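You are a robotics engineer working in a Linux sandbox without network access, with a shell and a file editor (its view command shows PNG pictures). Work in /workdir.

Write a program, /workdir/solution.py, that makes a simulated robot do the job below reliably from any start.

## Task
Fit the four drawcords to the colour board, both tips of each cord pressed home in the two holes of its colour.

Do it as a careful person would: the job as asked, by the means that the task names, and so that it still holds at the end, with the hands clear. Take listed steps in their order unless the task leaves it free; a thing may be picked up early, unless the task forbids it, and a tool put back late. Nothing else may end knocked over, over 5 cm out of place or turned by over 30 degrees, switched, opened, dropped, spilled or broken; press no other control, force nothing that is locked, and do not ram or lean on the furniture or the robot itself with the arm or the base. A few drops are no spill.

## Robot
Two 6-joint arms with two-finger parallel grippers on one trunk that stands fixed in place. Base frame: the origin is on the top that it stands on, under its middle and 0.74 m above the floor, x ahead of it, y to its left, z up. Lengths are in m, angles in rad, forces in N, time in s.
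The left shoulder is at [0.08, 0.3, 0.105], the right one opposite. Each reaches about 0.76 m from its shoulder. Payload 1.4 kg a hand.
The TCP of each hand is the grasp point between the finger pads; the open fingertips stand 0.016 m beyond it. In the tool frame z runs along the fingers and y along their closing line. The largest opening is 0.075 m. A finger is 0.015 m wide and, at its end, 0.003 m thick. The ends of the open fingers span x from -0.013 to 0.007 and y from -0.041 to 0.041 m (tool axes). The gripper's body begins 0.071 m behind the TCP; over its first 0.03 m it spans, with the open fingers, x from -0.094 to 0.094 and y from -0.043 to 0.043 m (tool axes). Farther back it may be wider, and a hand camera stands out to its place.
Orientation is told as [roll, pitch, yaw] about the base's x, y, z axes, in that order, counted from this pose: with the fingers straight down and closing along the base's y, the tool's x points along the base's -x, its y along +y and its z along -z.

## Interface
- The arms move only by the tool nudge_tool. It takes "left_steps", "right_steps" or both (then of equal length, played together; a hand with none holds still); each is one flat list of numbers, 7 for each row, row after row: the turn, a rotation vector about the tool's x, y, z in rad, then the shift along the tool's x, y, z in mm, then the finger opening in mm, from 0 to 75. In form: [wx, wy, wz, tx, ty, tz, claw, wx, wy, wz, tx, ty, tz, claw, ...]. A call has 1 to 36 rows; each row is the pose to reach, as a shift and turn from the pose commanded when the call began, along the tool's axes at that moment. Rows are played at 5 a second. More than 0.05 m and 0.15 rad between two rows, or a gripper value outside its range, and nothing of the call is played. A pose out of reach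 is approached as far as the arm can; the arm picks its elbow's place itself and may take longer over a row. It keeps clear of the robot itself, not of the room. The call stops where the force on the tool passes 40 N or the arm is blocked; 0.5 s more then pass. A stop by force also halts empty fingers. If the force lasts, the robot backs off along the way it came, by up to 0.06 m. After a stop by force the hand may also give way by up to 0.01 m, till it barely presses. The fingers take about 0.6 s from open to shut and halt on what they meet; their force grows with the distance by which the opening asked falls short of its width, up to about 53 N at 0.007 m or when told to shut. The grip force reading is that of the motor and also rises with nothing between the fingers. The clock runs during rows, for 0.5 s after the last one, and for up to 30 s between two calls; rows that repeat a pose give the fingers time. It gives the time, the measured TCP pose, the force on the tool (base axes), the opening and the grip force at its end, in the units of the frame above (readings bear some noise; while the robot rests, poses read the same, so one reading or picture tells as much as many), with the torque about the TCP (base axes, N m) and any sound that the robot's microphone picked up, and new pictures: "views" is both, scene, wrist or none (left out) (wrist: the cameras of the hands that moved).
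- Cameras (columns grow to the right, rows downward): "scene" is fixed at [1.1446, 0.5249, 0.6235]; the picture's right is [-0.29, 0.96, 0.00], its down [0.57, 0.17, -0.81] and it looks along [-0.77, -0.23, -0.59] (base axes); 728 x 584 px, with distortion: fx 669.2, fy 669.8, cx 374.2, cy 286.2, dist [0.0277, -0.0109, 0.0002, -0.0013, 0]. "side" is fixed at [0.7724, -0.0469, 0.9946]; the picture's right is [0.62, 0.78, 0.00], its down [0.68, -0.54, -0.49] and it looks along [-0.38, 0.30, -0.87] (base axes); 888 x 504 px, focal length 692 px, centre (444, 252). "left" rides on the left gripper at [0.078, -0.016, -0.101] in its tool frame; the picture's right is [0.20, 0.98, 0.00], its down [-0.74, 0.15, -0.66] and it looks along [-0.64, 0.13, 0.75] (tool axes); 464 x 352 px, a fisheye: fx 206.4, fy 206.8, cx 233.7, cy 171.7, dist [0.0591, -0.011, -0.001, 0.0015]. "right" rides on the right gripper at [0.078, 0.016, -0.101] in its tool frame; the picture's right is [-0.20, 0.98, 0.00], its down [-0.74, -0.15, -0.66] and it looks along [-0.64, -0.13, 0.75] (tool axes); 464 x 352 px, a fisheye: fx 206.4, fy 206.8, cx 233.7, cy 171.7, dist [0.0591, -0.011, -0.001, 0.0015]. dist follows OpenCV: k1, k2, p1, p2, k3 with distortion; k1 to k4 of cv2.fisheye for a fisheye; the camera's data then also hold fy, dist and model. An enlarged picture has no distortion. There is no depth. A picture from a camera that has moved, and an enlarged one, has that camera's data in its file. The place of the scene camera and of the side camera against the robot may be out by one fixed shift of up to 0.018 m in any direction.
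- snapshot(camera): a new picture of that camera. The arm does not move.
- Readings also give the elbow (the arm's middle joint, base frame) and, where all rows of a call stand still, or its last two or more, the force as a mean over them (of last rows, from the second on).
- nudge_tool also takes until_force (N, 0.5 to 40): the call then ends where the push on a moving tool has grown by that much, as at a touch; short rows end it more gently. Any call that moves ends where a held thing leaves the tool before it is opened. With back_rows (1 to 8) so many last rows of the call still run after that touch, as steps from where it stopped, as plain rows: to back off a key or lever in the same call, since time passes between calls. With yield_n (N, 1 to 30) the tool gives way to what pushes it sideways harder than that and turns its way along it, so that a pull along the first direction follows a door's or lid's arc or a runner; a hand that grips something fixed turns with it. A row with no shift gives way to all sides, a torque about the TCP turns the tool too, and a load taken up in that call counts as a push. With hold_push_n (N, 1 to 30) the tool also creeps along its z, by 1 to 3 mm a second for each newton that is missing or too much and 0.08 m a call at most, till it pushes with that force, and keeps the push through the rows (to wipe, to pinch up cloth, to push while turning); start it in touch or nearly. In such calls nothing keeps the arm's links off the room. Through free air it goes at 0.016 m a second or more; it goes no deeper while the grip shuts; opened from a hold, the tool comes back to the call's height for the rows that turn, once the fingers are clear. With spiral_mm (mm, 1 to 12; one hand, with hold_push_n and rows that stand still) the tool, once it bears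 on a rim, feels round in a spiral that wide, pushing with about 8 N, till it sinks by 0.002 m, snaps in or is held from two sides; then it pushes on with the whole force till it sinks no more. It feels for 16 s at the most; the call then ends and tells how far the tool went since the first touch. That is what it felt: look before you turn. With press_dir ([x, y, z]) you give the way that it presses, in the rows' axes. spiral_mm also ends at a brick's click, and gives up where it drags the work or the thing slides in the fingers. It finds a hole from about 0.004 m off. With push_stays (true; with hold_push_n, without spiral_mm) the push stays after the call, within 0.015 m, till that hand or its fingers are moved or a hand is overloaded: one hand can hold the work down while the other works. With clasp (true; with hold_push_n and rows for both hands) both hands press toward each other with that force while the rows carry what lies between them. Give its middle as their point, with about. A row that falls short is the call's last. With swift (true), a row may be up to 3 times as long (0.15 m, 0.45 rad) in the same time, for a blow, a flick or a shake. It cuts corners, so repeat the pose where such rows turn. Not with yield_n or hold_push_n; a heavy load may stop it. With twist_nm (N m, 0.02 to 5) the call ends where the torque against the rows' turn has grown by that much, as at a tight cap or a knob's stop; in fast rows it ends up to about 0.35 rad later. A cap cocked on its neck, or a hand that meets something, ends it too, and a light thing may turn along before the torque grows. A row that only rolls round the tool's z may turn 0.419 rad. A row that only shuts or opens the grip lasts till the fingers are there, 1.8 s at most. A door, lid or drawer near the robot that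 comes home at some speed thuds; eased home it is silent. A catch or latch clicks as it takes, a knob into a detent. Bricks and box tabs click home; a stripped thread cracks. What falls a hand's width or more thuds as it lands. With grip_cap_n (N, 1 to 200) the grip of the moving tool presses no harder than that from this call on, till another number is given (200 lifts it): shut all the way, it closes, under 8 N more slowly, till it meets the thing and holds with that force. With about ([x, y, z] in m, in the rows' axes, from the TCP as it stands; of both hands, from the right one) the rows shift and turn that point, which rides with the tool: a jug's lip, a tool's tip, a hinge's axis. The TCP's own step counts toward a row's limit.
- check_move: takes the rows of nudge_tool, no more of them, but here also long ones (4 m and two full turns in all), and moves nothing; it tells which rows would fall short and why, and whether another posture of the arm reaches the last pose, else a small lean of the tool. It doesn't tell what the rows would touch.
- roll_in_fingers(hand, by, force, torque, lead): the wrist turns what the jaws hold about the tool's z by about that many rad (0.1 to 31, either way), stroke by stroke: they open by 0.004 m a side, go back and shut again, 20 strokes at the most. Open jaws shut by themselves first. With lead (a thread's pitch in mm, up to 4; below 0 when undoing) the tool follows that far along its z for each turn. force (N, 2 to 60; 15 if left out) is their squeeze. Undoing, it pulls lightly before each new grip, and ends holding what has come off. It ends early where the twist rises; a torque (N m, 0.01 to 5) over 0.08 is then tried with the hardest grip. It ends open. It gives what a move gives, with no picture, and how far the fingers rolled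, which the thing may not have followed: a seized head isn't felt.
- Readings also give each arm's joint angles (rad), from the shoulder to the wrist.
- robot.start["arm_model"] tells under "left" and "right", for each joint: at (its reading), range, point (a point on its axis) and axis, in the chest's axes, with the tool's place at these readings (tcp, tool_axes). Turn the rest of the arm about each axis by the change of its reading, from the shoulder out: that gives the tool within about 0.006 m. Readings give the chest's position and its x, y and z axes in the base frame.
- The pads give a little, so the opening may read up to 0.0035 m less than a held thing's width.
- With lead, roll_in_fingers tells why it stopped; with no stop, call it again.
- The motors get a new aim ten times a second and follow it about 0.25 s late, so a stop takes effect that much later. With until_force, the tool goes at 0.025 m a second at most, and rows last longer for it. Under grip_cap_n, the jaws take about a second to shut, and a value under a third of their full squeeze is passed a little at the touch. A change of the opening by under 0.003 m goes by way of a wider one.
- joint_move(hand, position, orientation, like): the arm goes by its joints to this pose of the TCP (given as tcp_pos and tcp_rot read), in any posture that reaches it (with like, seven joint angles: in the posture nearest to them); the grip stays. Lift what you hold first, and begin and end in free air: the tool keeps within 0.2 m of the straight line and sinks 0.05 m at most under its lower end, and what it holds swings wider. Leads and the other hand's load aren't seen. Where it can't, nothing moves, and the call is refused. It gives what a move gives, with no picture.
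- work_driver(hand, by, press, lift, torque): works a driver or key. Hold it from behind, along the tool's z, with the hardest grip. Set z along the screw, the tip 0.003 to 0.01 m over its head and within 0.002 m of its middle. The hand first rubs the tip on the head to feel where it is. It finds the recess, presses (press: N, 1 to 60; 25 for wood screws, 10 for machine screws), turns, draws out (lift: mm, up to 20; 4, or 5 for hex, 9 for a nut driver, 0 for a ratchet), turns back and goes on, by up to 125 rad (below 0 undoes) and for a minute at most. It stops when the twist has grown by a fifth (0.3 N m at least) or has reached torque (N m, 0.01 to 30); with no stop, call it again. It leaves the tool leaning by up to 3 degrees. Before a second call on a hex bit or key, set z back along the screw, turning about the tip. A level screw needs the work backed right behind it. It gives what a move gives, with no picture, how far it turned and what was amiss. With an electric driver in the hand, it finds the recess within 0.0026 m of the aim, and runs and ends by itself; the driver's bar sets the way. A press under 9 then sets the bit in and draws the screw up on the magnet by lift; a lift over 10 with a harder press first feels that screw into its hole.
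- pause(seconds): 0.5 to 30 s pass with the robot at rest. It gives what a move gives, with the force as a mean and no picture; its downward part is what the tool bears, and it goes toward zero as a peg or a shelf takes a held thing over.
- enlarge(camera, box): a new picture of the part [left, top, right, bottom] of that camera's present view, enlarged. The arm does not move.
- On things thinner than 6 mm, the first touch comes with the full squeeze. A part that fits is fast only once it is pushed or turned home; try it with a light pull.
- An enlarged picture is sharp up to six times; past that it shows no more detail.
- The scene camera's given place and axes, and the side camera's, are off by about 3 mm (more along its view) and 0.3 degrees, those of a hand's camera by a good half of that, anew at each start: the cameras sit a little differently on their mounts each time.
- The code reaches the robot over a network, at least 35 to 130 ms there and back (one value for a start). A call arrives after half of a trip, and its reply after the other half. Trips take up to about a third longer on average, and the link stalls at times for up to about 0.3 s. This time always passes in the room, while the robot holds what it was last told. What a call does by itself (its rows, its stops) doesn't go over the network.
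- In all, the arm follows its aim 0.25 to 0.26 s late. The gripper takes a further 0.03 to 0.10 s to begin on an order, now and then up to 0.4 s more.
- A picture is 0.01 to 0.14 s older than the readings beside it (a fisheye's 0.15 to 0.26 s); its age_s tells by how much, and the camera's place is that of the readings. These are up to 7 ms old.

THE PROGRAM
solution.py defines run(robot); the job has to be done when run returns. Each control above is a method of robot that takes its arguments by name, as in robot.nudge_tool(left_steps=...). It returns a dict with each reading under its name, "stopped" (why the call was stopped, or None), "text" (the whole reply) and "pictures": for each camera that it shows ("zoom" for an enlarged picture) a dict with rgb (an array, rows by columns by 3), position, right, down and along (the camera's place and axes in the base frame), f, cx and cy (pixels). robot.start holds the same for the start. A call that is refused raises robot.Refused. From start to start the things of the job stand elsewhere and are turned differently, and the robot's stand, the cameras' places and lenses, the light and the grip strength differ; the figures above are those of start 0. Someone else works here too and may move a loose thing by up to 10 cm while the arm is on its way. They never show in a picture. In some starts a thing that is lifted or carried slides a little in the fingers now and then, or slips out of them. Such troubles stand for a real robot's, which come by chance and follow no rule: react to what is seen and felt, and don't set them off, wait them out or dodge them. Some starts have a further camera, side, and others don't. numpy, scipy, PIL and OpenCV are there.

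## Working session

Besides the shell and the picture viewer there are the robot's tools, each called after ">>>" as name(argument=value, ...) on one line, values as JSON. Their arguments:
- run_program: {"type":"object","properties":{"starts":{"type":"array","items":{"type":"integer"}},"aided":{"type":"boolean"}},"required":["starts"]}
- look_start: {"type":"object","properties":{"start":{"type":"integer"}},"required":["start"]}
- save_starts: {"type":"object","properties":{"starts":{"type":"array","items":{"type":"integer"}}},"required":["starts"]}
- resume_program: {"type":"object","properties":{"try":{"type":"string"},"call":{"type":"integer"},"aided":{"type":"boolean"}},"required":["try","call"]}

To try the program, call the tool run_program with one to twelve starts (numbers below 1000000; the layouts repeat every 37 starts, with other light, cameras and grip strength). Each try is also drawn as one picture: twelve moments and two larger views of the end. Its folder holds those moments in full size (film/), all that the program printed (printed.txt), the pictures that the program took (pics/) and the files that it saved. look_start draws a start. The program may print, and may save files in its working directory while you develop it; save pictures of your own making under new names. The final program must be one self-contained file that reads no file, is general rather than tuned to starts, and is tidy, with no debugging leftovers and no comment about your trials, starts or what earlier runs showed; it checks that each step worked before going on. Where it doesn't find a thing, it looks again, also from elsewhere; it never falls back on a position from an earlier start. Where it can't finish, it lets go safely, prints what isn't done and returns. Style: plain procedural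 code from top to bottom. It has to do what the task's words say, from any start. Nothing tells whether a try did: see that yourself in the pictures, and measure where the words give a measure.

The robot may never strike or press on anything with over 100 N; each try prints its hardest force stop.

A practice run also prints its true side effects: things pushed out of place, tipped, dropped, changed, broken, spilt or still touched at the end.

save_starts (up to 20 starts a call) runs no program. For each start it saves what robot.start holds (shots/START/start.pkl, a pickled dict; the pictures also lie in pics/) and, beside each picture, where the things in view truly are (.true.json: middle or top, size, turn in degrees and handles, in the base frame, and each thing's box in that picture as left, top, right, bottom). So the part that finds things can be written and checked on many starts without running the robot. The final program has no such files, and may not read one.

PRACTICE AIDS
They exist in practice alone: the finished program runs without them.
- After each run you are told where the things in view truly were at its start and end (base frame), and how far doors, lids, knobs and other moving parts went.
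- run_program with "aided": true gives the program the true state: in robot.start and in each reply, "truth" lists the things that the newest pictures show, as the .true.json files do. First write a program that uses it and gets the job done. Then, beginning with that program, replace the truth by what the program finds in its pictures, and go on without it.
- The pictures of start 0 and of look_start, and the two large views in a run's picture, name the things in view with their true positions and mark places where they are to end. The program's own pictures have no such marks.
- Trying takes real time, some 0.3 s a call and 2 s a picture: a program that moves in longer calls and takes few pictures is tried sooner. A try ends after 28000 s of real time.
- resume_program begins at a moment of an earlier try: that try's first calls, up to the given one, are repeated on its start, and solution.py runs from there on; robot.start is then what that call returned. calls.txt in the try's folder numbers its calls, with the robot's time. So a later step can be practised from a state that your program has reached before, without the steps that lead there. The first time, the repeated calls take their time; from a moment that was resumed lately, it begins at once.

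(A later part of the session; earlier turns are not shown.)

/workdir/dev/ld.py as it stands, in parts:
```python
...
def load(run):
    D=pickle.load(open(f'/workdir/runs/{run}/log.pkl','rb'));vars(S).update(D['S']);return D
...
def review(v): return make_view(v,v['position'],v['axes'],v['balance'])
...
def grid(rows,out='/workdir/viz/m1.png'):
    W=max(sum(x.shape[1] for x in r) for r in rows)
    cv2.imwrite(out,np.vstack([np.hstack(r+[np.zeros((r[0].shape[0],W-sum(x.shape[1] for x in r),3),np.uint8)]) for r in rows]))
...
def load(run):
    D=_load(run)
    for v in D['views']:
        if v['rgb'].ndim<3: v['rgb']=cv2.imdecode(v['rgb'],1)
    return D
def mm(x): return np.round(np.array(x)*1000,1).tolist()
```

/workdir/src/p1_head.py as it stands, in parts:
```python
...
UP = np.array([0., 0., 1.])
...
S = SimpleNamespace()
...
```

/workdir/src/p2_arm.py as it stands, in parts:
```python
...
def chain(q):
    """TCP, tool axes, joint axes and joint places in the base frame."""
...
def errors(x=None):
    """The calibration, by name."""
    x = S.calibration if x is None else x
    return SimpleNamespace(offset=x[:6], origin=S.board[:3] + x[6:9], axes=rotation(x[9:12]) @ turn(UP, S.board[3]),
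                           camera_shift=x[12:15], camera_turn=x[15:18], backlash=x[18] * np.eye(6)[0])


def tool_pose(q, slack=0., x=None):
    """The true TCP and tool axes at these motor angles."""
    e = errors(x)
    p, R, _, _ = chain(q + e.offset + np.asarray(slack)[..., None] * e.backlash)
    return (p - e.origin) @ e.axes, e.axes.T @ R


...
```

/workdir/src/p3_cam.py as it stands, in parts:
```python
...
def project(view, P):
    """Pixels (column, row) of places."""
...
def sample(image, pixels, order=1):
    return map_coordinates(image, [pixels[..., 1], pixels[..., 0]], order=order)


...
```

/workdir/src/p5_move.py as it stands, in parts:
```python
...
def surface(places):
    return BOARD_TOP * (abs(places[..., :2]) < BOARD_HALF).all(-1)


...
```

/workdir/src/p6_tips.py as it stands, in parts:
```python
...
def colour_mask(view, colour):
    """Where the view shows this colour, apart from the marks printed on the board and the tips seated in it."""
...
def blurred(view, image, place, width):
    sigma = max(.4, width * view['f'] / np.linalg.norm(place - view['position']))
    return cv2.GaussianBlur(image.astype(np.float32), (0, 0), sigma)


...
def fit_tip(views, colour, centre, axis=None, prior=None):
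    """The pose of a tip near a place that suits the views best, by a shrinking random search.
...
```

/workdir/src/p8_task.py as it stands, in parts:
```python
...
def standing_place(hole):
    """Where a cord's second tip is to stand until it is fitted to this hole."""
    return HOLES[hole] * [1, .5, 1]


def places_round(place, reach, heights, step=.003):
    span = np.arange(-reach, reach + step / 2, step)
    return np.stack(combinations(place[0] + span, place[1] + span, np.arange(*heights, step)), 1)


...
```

View /workdir/viz/m1.png

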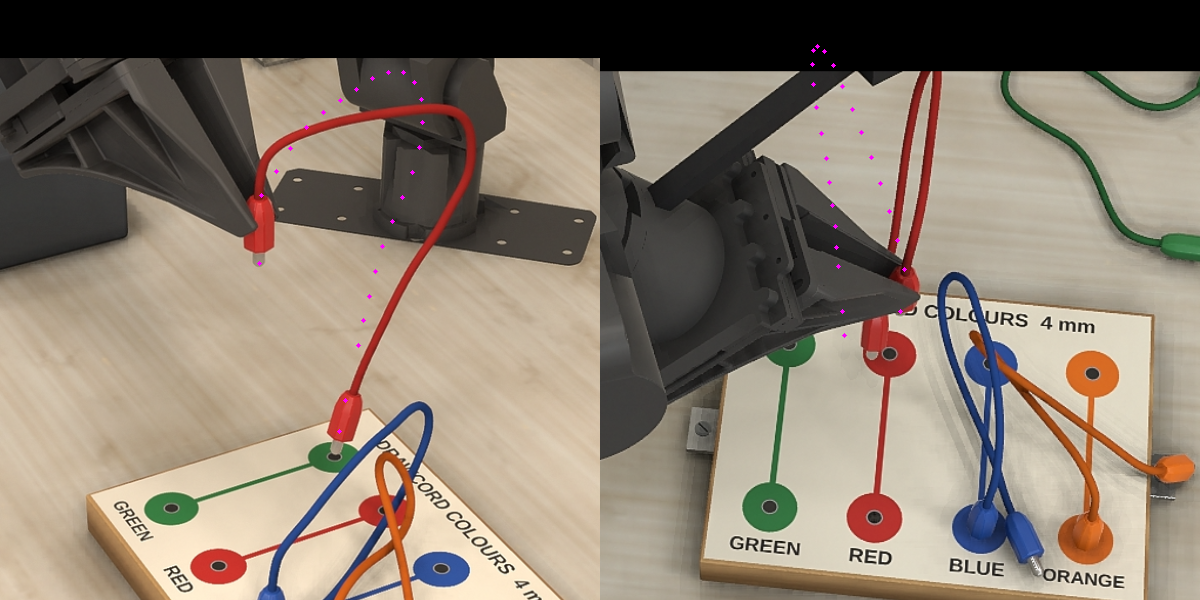

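```bash
cd /workdir; cat > /tmp/a.py <<'E'
exec(open('/workdir/dev/ld.py').read())
D=load('017_start0')
rows=[]
for n,col,hole in ((74,3,7),(80,3,7),(268,2,5),(274,2,5),(335,1,3)):
    vs=[review(v) for v in D['views'] if v['tag']=='examine' and v['n']==n];S.seated=vs[0]['seated']
    row=[cv2.resize(v['rgb'][:,:,::-1],(330,330)) for v in vs];rows.append(row)
    place=standing_place(hole)+UP*.015;places=places_round(place,.06,(.006,.09));h=places[:,2]-surface(places);places=places[(h>.002)&(h<.032)]
    sc=[]
    for view in vs:
        own=colour_mask(view,col);b=blurred(view,own-.3*view['pale'],place,.003)-.6*blurred(view,own,place,.011);sc.append(sample(b,project(view,places)))
    sc=np.array(sc);i=sc.sum(0).argmax();t=fit_tip(vs,col,places[i],prior=resting)
    print(n,[v['camera'] for v in vs],mm(places[i]),sc[:,i].round(2),mm(t.centre),t.axis.round(2),t.wrong.round(2),t.right.round(2))
grid(rows)
E
python3 /tmp/a.py; python3 -c "
import json;T=json.load(open('/workdir/shots/0/pics/000_scene.true.json'));print(str(T)[:900])"
```

```text
74 ['scene', 'side', 'left'] [90.0, -10.5, 27.0] [0.77 0.72 0.61] [91.0, -14.1, 30.5] [-0.3   0.84 -0.45] [0.06 0.15 0.62] [0.61 0.89 0.97]
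80 ['left', 'scene', 'side', 'left'] [90.0, -13.5, 30.0] [0.62 0.74 0.72 0.7 ] [90.8, -14.0, 30.4] [-0.31  0.84 -0.45] [0.62 0.07 0.16 0.7 ] [0.96 0.61 0.89 0.48]
268 ['scene', 'side', 'left'] [31.0, 10.5, 51.0] [-0.17  0.71  0.58] [18.1, 24.9, 55.6] [-0.72  0.61 -0.33] [0.06 0.07 0.18] [0.   0.04 0.09]
274 ['left', 'scene', 'side', 'left'] [28.0, 1.5, 51.0] [ 0.42  0.27  0.25 -0.08] [19.4, 21.7, 62.2] [-0.35  0.87 -0.33] [0.24 0.13 0.01 0.48] [0.13 0.12 0.07 0.11]
335 ['scene', 'side', 'left'] [-19.0, 16.5, 36.0] [0.73 0.64 0.72] [-24.0, 19.0, 39.5] [-0.4  -0.02  0.92] [0.24 0.11 0.04] [0.6  0.41 0.6 ]
{'time_s': 0.0, 'things': [{'name': 'green drawcord', 'centre': [0.575, 0.359, 0.003], 'corners': [[0.58, 0.284, 0.006], [0.582, 0.416, 0.002], [0.559, 0.41, 0.002], [0.572, 0.289, 0.006]], 'top_z': 0.006, 'box': [322, 384, 426, 420]}, {'name': 'green cord tip', 'centre': [0.593, 0.276, 0.006], 'size': [0.012, 0.012, 0.032], 'yaw': 60.0, 'tilt': 90, 'foot_top_z': [0.0, 0.012], 'box': [301, 387, 324, 403]}, {'name': 'green cord tip', 'centre': [0.614, 0.313, 0.006], 'size': [0.012, 0.012, 0.032], 'yaw': 60.0, 'tilt': 90, 'foot_top_z': [0.0, 0.012], 'box': [323, 405, 346, 422]}, {'name': 'red drawcord', 'centre': [0.31, 0.123, 0.003], 'corners': [[0.37, 0.089, 0.006], [0.291, 0.171, 0.002], [0.266, 0.146, 0.002], [0.339, 0.06, 0.006]], 'top_z': 0.006, 'box': [245, 246, 321, 275]}, {'name': 'red cord tip', 'centre': [0.349, 0.049, 0.006], 'size': [0.012, 0.012, 0.032], 'yaw': 43.0, 'tilt': 
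```

View /workdir/viz/m1.png

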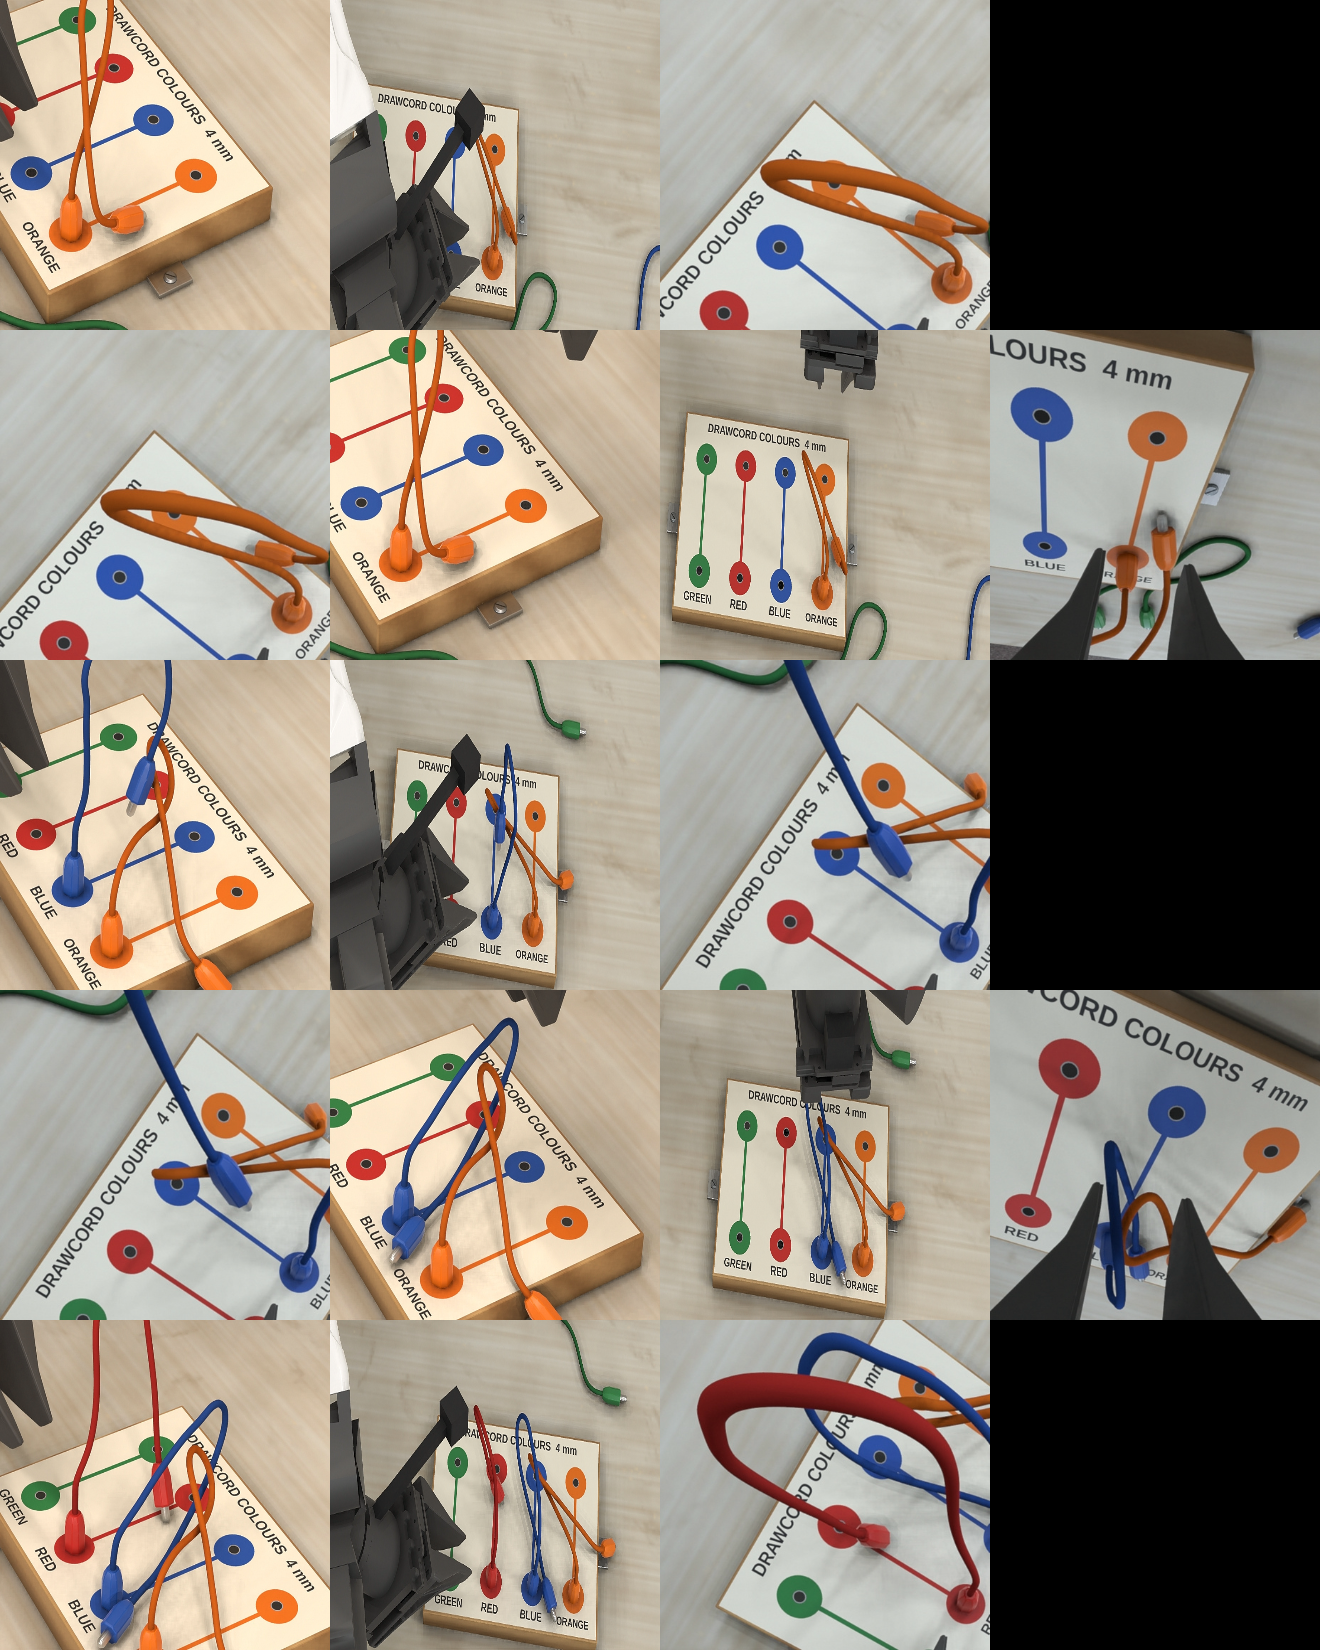

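```bash
cd /workdir; cat > /tmp/a.py <<'E'
exec(open('/workdir/dev/ld.py').read())
D=load('017_start0')
for l in D['log']:
    if l['n'] in (589,590,2824,2825,2826,2858,3157,3178):
        p,R=tool_pose(l['q']);e=errors();pts=(np.array(chain(l['q'])[3])-e.origin)@e.axes
        print(l['n'],'tcp',mm(p),np.round(R[:,2],2),'q',l['q'].round(2),'elbow',mm(pts[2]),'wrist',mm(pts[3]))
q=np.array([l['q'] for l in D['log'] if l['n']<540]);print(q.min(0),q.max(0))
im=np.clip(S.open_table*1500+128,0,255).astype(np.uint8).T[::-1];im[(S.heights.T[::-1]>.1)]//=2
im=cv2.resize(cv2.cvtColor(im,cv2.COLOR_GRAY2BGR),None,fx=2,fy=2);e=errors();f=(S.point[0]-e.origin)@e.axes
for P,c in((f,(0,0,255)),(np.zeros(3),(255,0,0)),(-e.origin@e.axes,(0,255,0))): cv2.circle(im,(int((P[0]+.6)/.0015),int((.6-P[1])/.0015)),6,c,-1)
sc=cv2.imread('start0/pics/000_side.png');grid([[im,cv2.resize(cv2.copyMakeBorder(sc,0,384,0,0,0),(800,800))]])
E
python3 /tmp/a.py
```

```text
590 tcp [-526.2, 214.5, 191.2] [-0.24  0.23 -0.94] q [ 1.8  -0.19  1.79  1.53  1.24  0.58] elbow [-286.1, 271.9, 363.7] wrist [-495.5, 141.0, 415.2]
2824 tcp [-161.0, 300.0, 51.5] [-0.41 -0.   -0.91] q [-0.96  0.17  2.11  1.37  1.66 -0.22] elbow [-247.4, 267.7, 364.8] wrist [-25.0, 306.9, 252.3]
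2825 tcp [-159.5, 299.6, 42.2] [-0.39 -0.01 -0.92] q [-0.96  0.17  2.14  1.32  1.65 -0.22] elbow [-247.7, 267.8, 364.8] wrist [-28.4, 306.8, 246.3]
2826 tcp [-156.4, 300.7, 33.1] [-0.36  0.   -0.93] q [-0.96  0.17  2.16  1.26  1.66 -0.22] elbow [-248.2, 267.7, 364.9] wrist [-31.7, 306.2, 241.3]
2858 tcp [-169.1, 309.2, 48.4] [-0.42 -0.03 -0.91] q [-1.02  0.17  2.13  1.36  1.66 -0.23] elbow [-248.2, 271.7, 364.8] wrist [-31.2, 324.1, 247.4]
3157 tcp [-161.2, 300.0, 41.7] [-0.38  0.09 -0.92] q [-0.87  0.14  2.17  1.3   1.71 -0.34] elbow [-253.4, 261.5, 365.9] wrist [-32.4, 280.3, 245.7]
3178 tcp [-152.0, 298.1, 34.2] [-0.34 -0.08 -0.94] q [-1.03  0.17  2.14  1.27  1.6  -0.1 ] elbow [-248.6, 272.3, 364.8] wrist [-33.6, 326.5, 244.6]
[-0.675 -0.255  0.26  -0.154  0.716 -1.857] [0.504 1.288 2.403 1.536 2.449 1.658]
```

View /workdir/viz/m1.png

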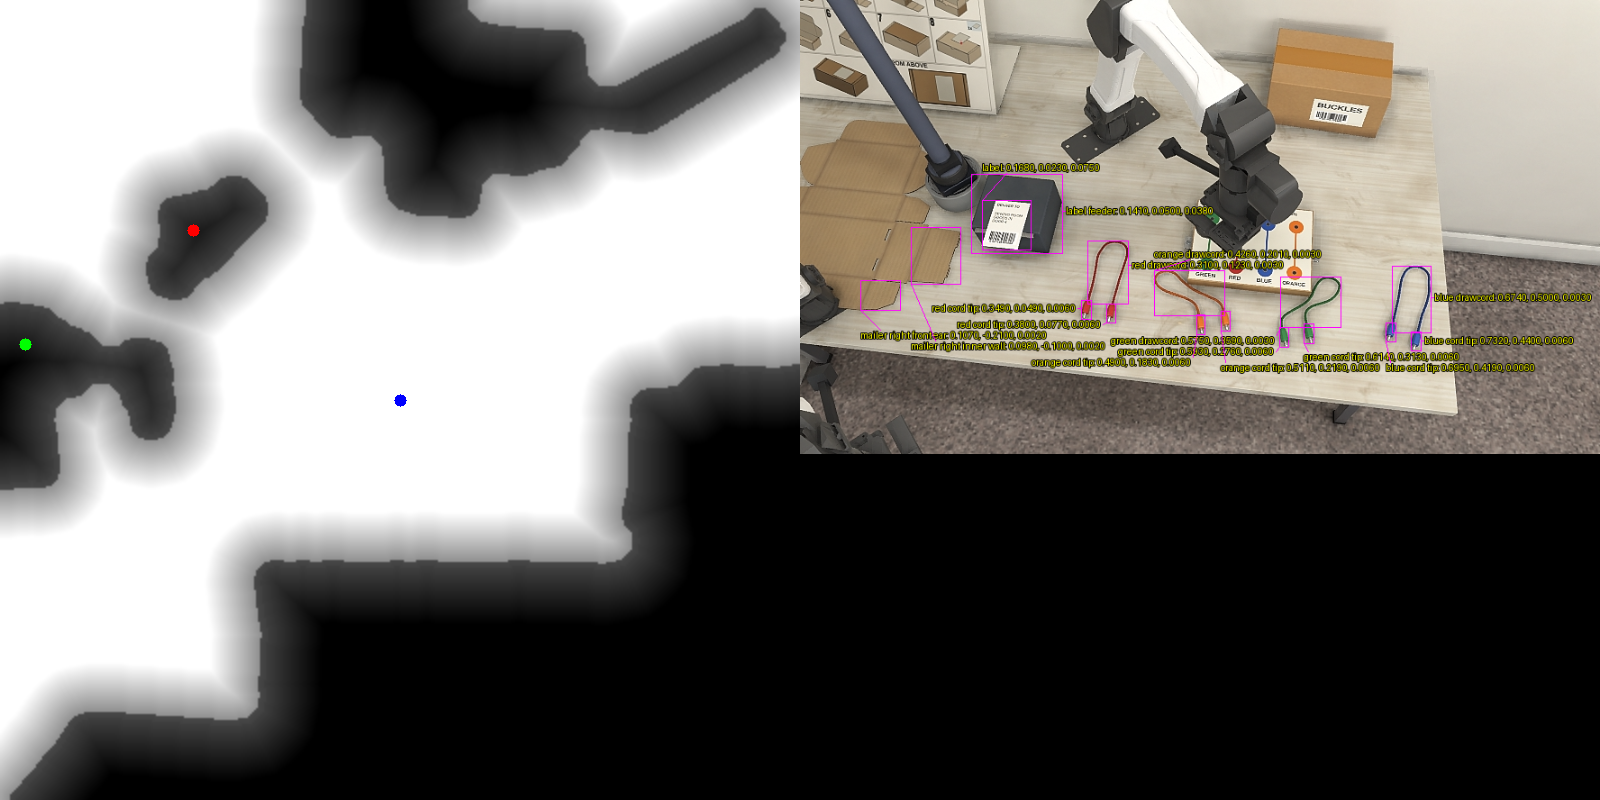

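```bash
cd /workdir; ls; wc -l src/*; cat src/p1_head.py src/p2_arm.py src/p3_cam.py
```

```text
dev
pics
runs
shots
solution.py
src
start0
viz
   91 src/p1_head.py
   94 src/p2_arm.py
   75 src/p3_cam.py
  158 src/p4_board.py
  183 src/p5_move.py
  143 src/p6_tips.py
   47 src/p7_start.py
  622 src/p8_task.py
 1413 total
"""Fit four drawcords to the colour board with the left arm.

Places are given in the board's frame: origin on the table under the board's middle, x along the
row of colours, z up. Lengths are in m, angles in rad unless a name says otherwise.
"""
from types import SimpleNamespace

import cv2
import numpy as np
from scipy.ndimage import map_coordinates, maximum_filter
from scipy.optimize import least_squares
from scipy.spatial import cKDTree
from scipy.spatial.transform import Rotation

UP = np.array([0., 0., 1.])
DEG = np.pi / 180

# The board: holes 2k and 2k + 1 belong to colour k.
COLOURS = ['green', 'red', 'blue', 'orange']
BOARD_HALF = np.array([.104, .079])
BOARD_TOP = .022
HOLES = np.array([[x, y, BOARD_TOP] for x in (-.075, -.025, .025, .075) for y in (-.045, .045)])
RING = .013

# A cord's tip, measured from its middle along its axis toward the pin.
PIN_END = .016
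SHOULDER = .007
PROFILE = np.array([[SHOULDER, .0061], [-.008, .0063], [-.013, .0053], [-.016, .0036]])
BODY_MIDDLE = -.004
TIP_RADIUS, CORD_RADIUS = .006, .002

CORD_LENGTH = .24

# The chart of the table, and the height taken for anything else that stands on it.
MAP_HALF, MAP_STEP, TALL = .6, .003, .13

# The arm: how far each joint trails its command (rad), and its stiffness (N m/rad).
JOINTS = [0, 1, 3, 4, 5, 6]
LAG = np.array([.0045, .012, .010, .012, .009, .010])
STIFFNESS = np.array([80., 80., 80., 20., 10., 10.])
# Left unused at each end of a joint's range, to stay off the trunk and the stretched postures.
RANGE_INSET = np.array([[1., -1.], [.95, -.02], [.2, -.5], [.02, -.02], [.25, -.25], [.02, -.02]])

# A finger's outline in tool x and z, with its thickness there.
FINGER = np.array([[10, -55, 24], [9, -25, 13], [8, -8, 6], [7, 5, 4], [7, 16, 3], [-5, 16, 3], [-13, 8, 4], [-26, -4, 7],
                   [-40, -17, 10], [-60, -32, 14], [-75, -41, 16], [-88, -48, 18]]) / 1000
PAD = np.array([.001, 0, .010])
OPEN = .024
# How far the hand gives when the pin is pressed lightly on the board.
GIVE = .0015

S = SimpleNamespace()


# ---------------------------------------------------------------- geometry

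def unit(v):
    return v / np.maximum(np.linalg.norm(v, axis=-1, keepdims=True), 1e-12)


def apply(R, v):
    return (R @ np.asarray(v)[..., None])[..., 0]


def rotation(vector):
    return Rotation.from_rotvec(vector).as_matrix()


def rotvec(R):
    return Rotation.from_matrix(R).as_rotvec()


def turn(axis, angle):
    K = np.cross(np.eye(3), axis)
    angle = np.asarray(angle)[..., None, None]
    return np.eye(3) + np.sin(angle) * K + (1 - np.cos(angle)) * (K @ K)


def heading(azimuth):
    return np.stack([np.cos(azimuth), np.sin(azimuth), np.zeros_like(azimuth)], -1)


def leaning(azimuth, lean):
    """Tool axes with the fingers leaning toward an azimuth: camera below if lean > 0, else on top."""
    return turn(UP, azimuth + np.pi * (np.asarray(lean) < 0)) @ turn([0, 1, 0], -np.asarray(lean)) @ np.diag([-1., 1, -1])


def combinations(*values):
    return [g.ravel() for g in np.meshgrid(*values, indexing='ij')]


# ---------------------------------------------------------------- the arm's model

def chain(q):
    """TCP, tool axes, joint axes and joint places in the base frame."""
    R, shift, axes, points = np.eye(3), np.zeros(3), [], []
    for i in range(6):
        axes.append(R @ S.axis[i])
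        points.append(R @ S.point[i] + shift)
        Q = turn(S.axis[i], q[..., i] - S.at[i])
        shift = shift + apply(R, S.point[i] - Q @ S.point[i])
        R = R @ Q
    return R @ S.tcp + shift, R @ S.tool, axes, points


def jacobian(q, place):
    _, _, axes, points = chain(q)
    return np.vstack([np.cross(axes, place - np.array(points)).T, np.array(axes).T])


def load_arm(start):
    """Take the arm's model, restated at the posture where its axes lie along the base's."""
    model = start['arm_model']['left']
    chest = np.array(start['chest position'])
    S.at = np.array(model['at'])[JOINTS]
    S.range = np.array(model['range'])[JOINTS] + RANGE_INSET
    S.axis, S.point = unit(np.array(model['axis'])[JOINTS]), np.array(model['point'])[JOINTS] + chest
    S.tcp = np.array(model['tcp']) + chest
    S.tool = Rotation.from_matrix(np.array(model['tool_axes']).T).as_matrix()
    square = np.array([0, S.at[1], S.at[2], S.at[3] + np.arcsin(S.axis[4, 2]), np.pi / 2, 0])
    S.tcp, S.tool, S.axis, S.point = map(np.array, chain(square))
    S.at = square
    S.q = np.array(start['left_joint angles'])[JOINTS]
    S.command, S.slack, S.reply = S.q.copy(), 0., start
    picture = start['pictures']['left']
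    tool = Rotation.from_euler('xyz', start['left_tcp_rot']).as_matrix() @ np.diag([-1., 1, -1])
    S.mount = (picture['position'] - np.array(start['left_tcp_pos'])) @ tool, tool.T @ camera_axes(picture)


def errors(x=None):
    """The calibration, by name."""
    x = S.calibration if x is None else x
    return SimpleNamespace(offset=x[:6], origin=S.board[:3] + x[6:9], axes=rotation(x[9:12]) @ turn(UP, S.board[3]),
                           camera_shift=x[12:15], camera_turn=x[15:18], backlash=x[18] * np.eye(6)[0])


def tool_pose(q, slack=0., x=None):
    """The true TCP and tool axes at these motor angles."""
    e = errors(x)
    p, R, _, _ = chain(q + e.offset + np.asarray(slack)[..., None] * e.backlash)
    return (p - e.origin) @ e.axes, e.axes.T @ R


def camera_pose(q, slack=0., x=None):
    e = errors(x)
    p, R = tool_pose(q, slack, x)
    return p + R @ (S.mount[0] + e.camera_shift), R @ rotation(e.camera_turn) @ S.mount[1]


def hand():
    return tool_pose(S.q, S.slack)


def motor_angles(p, R):
    """Motor angles for true tool poses; a place out of reach leaves the elbow past its range."""
    e = errors()
    M = e.axes @ R @ S.tool.T
    wrist = np.array([S.point[5, 0], S.point[0, 1], S.point[4, 2]])
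    W = p @ e.axes.T + e.origin + M @ (wrist - S.tcp) - S.point[0]
    swing = np.arctan2(W[..., 1], W[..., 0])
    M = turn(UP, -swing) @ M
    pitch = np.arctan2(M[..., 0, 2], M[..., 2, 2])
    yaw = -np.arcsin(np.clip(M[..., 1, 2], -1, 1))
    roll = np.arctan2(M[..., 1, 0], M[..., 1, 1])
    foot, upper, fore, last = np.diff([*S.point[:4], wrist], axis=0) @ [1, 0, 1j]
    goal = np.hypot(W[..., 0], W[..., 1]) + 1j * W[..., 2] - foot - last * np.exp(-1j * pitch)
    cosine = (abs(goal) ** 2 - abs(upper) ** 2 - abs(fore) ** 2) / (2 * abs(upper * fore))
    elbow = np.angle(fore / upper) + np.arccos(np.clip(cosine, -1, 1))
    shoulder = np.angle((upper + fore * np.exp(-1j * elbow)) / goal)
    q = np.stack([-swing, shoulder, elbow - np.maximum(cosine - 1, 0), pitch - shoulder - elbow, yaw, roll], -1)
    return q + S.at - e.offset


def spare(q):
    """The least angle that any joint has left before the end of its useful range."""
    return np.minimum(q - S.range[:, 0], S.range[:, 1] - q).min(-1)


def outward(place):
    """The azimuth in which a place lies from the arm's foot."""
    e = errors()
    d = place - (S.point[0] - e.origin) @ e.axes
    return np.arctan2(d[..., 1], d[..., 0])


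# ---------------------------------------------------------------- cameras

def camera_axes(picture):
    return Rotation.from_matrix(np.stack([picture['right'], picture['down'], picture['along']], 1)).as_matrix()


def project(view, P):
    """Pixels (column, row) of places."""
    X = (P - view['position']) @ view['axes']
    if view.get('model') == 'fisheye':
        r = np.maximum(np.hypot(X[..., 0], X[..., 1]), 1e-9)
        t = np.arctan2(r, X[..., 2])
        scale = t * np.polyval([*view['dist'][::-1], 1], t * t) / r
        x, y = X[..., 0] * scale, X[..., 1] * scale
    else:
        depth = np.maximum(X[..., 2], 1e-3)
        x, y = np.clip(X[..., 0] / depth, -1.5, 1.5), np.clip(X[..., 1] / depth, -1.5, 1.5)
        if 'dist' in view:
            k1, k2, p1, p2, k3 = view['dist']
            r2 = x * x + y * y
            g = np.polyval([k3, k2, k1, 1], r2)
            x, y = x * g + 2 * p1 * x * y + p2 * (r2 + 2 * x * x), y * g + p1 * (r2 + 2 * y * y) + 2 * p2 * x * y
    return np.stack([view['cx'] + view['f'] * x, view['cy'] + view.get('fy', view['f']) * y], -1)


def rays(view, pixels):
    xy = (pixels - [view['cx'], view['cy']]) / [view['f'], view.get('fy', view['f'])]
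    if view.get('model') == 'fisheye':
        t = bent = np.linalg.norm(xy, axis=1)
        for _ in range(12):
            t = bent / np.polyval([*view['dist'][::-1], 1], t * t)
        return np.c_[unit(xy) * np.sin(t)[:, None], np.cos(t)] @ view['axes'].T
    if 'dist' in view:
        xy = cv2.undistortPoints(xy[:, None], np.eye(3), np.array(view['dist'], float))[:, 0]
    return unit(np.c_[xy, np.ones(len(xy))]) @ view['axes'].T


def sample(image, pixels, order=1):
    return map_coordinates(image, [pixels[..., 1], pixels[..., 0]], order=order)


def make_view(picture, position, axes, balance=None):
    """A picture with its camera's true pose, and each pixel labelled 1 to 4 by colour or marked as pale."""
    rgb = picture['rgb'].astype(np.float32)
    if balance is None:
        high, low = rgb.max(2), rgb.min(2)
        plain = (high < 250) & (high - low <= .35 * high)
        white = np.median(rgb[plain & (high >= np.percentile(high[plain], 65))], 0)
        balance = (np.array([1.04, 1, .93]) / white).astype(np.float32)
    h, s, v = cv2.split(cv2.cvtColor(rgb * balance, cv2.COLOR_RGB2HSV))
    label = np.zeros(h.shape, np.uint8)
    label[(h > 85) & (h < 170) & (s > .25) & (v > .1)] = 1
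    label[((h > 335) | (h < 10)) & (s > .4) & (v > .15)] = 2
    label[(h > 195) & (h < 255) & (s > .3) & (v > .12)] = 3
    label[(h >= 10) & (h < 42) & (s > np.interp(h, [22, 29], [.43, .6])) & (v > .25)] = 4
    label[(label == 4) & maximum_filter(label == 2, 5)] = 0
    pale = (s < np.where((h > 25) & (h < 80), .33, .2)) & (v > .5)
    return dict(picture, position=position, axes=axes, balance=balance, label=label, pale=pale)


def enlarged(view, place, radius):
    """An enlarged view of what lies within a radius of a place, or None if it is out of the picture."""
    rows, columns = view['label'].shape
    u = project(view, place)
    half = np.clip(view['f'] * radius / np.linalg.norm(place - view['position']), columns / 12, rows / 2 - 1)
    if not (0 < u[0] < columns and 0 < u[1] < rows):
        return None
    u = np.clip(u, half, [columns - half, rows - half])
    box = [int(u[0] - half), int(u[1] - half), int(u[0] + half), int(u[1] + half)]
    zoom = S.robot.enlarge(camera=view['camera'], box=box)['pictures']['zoom']
    axes = view['axes'] @ camera_axes(view).T @ camera_axes(zoom)
    doubt = view.get('doubt', 0) + .005 * max(np.linalg.norm(place) - .1, 0) * (2 if view['camera'] == 'left' else .6)
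    return make_view(dict(zoom, camera=view['camera'], doubt=doubt), view['position'], axes, view['balance'])
```

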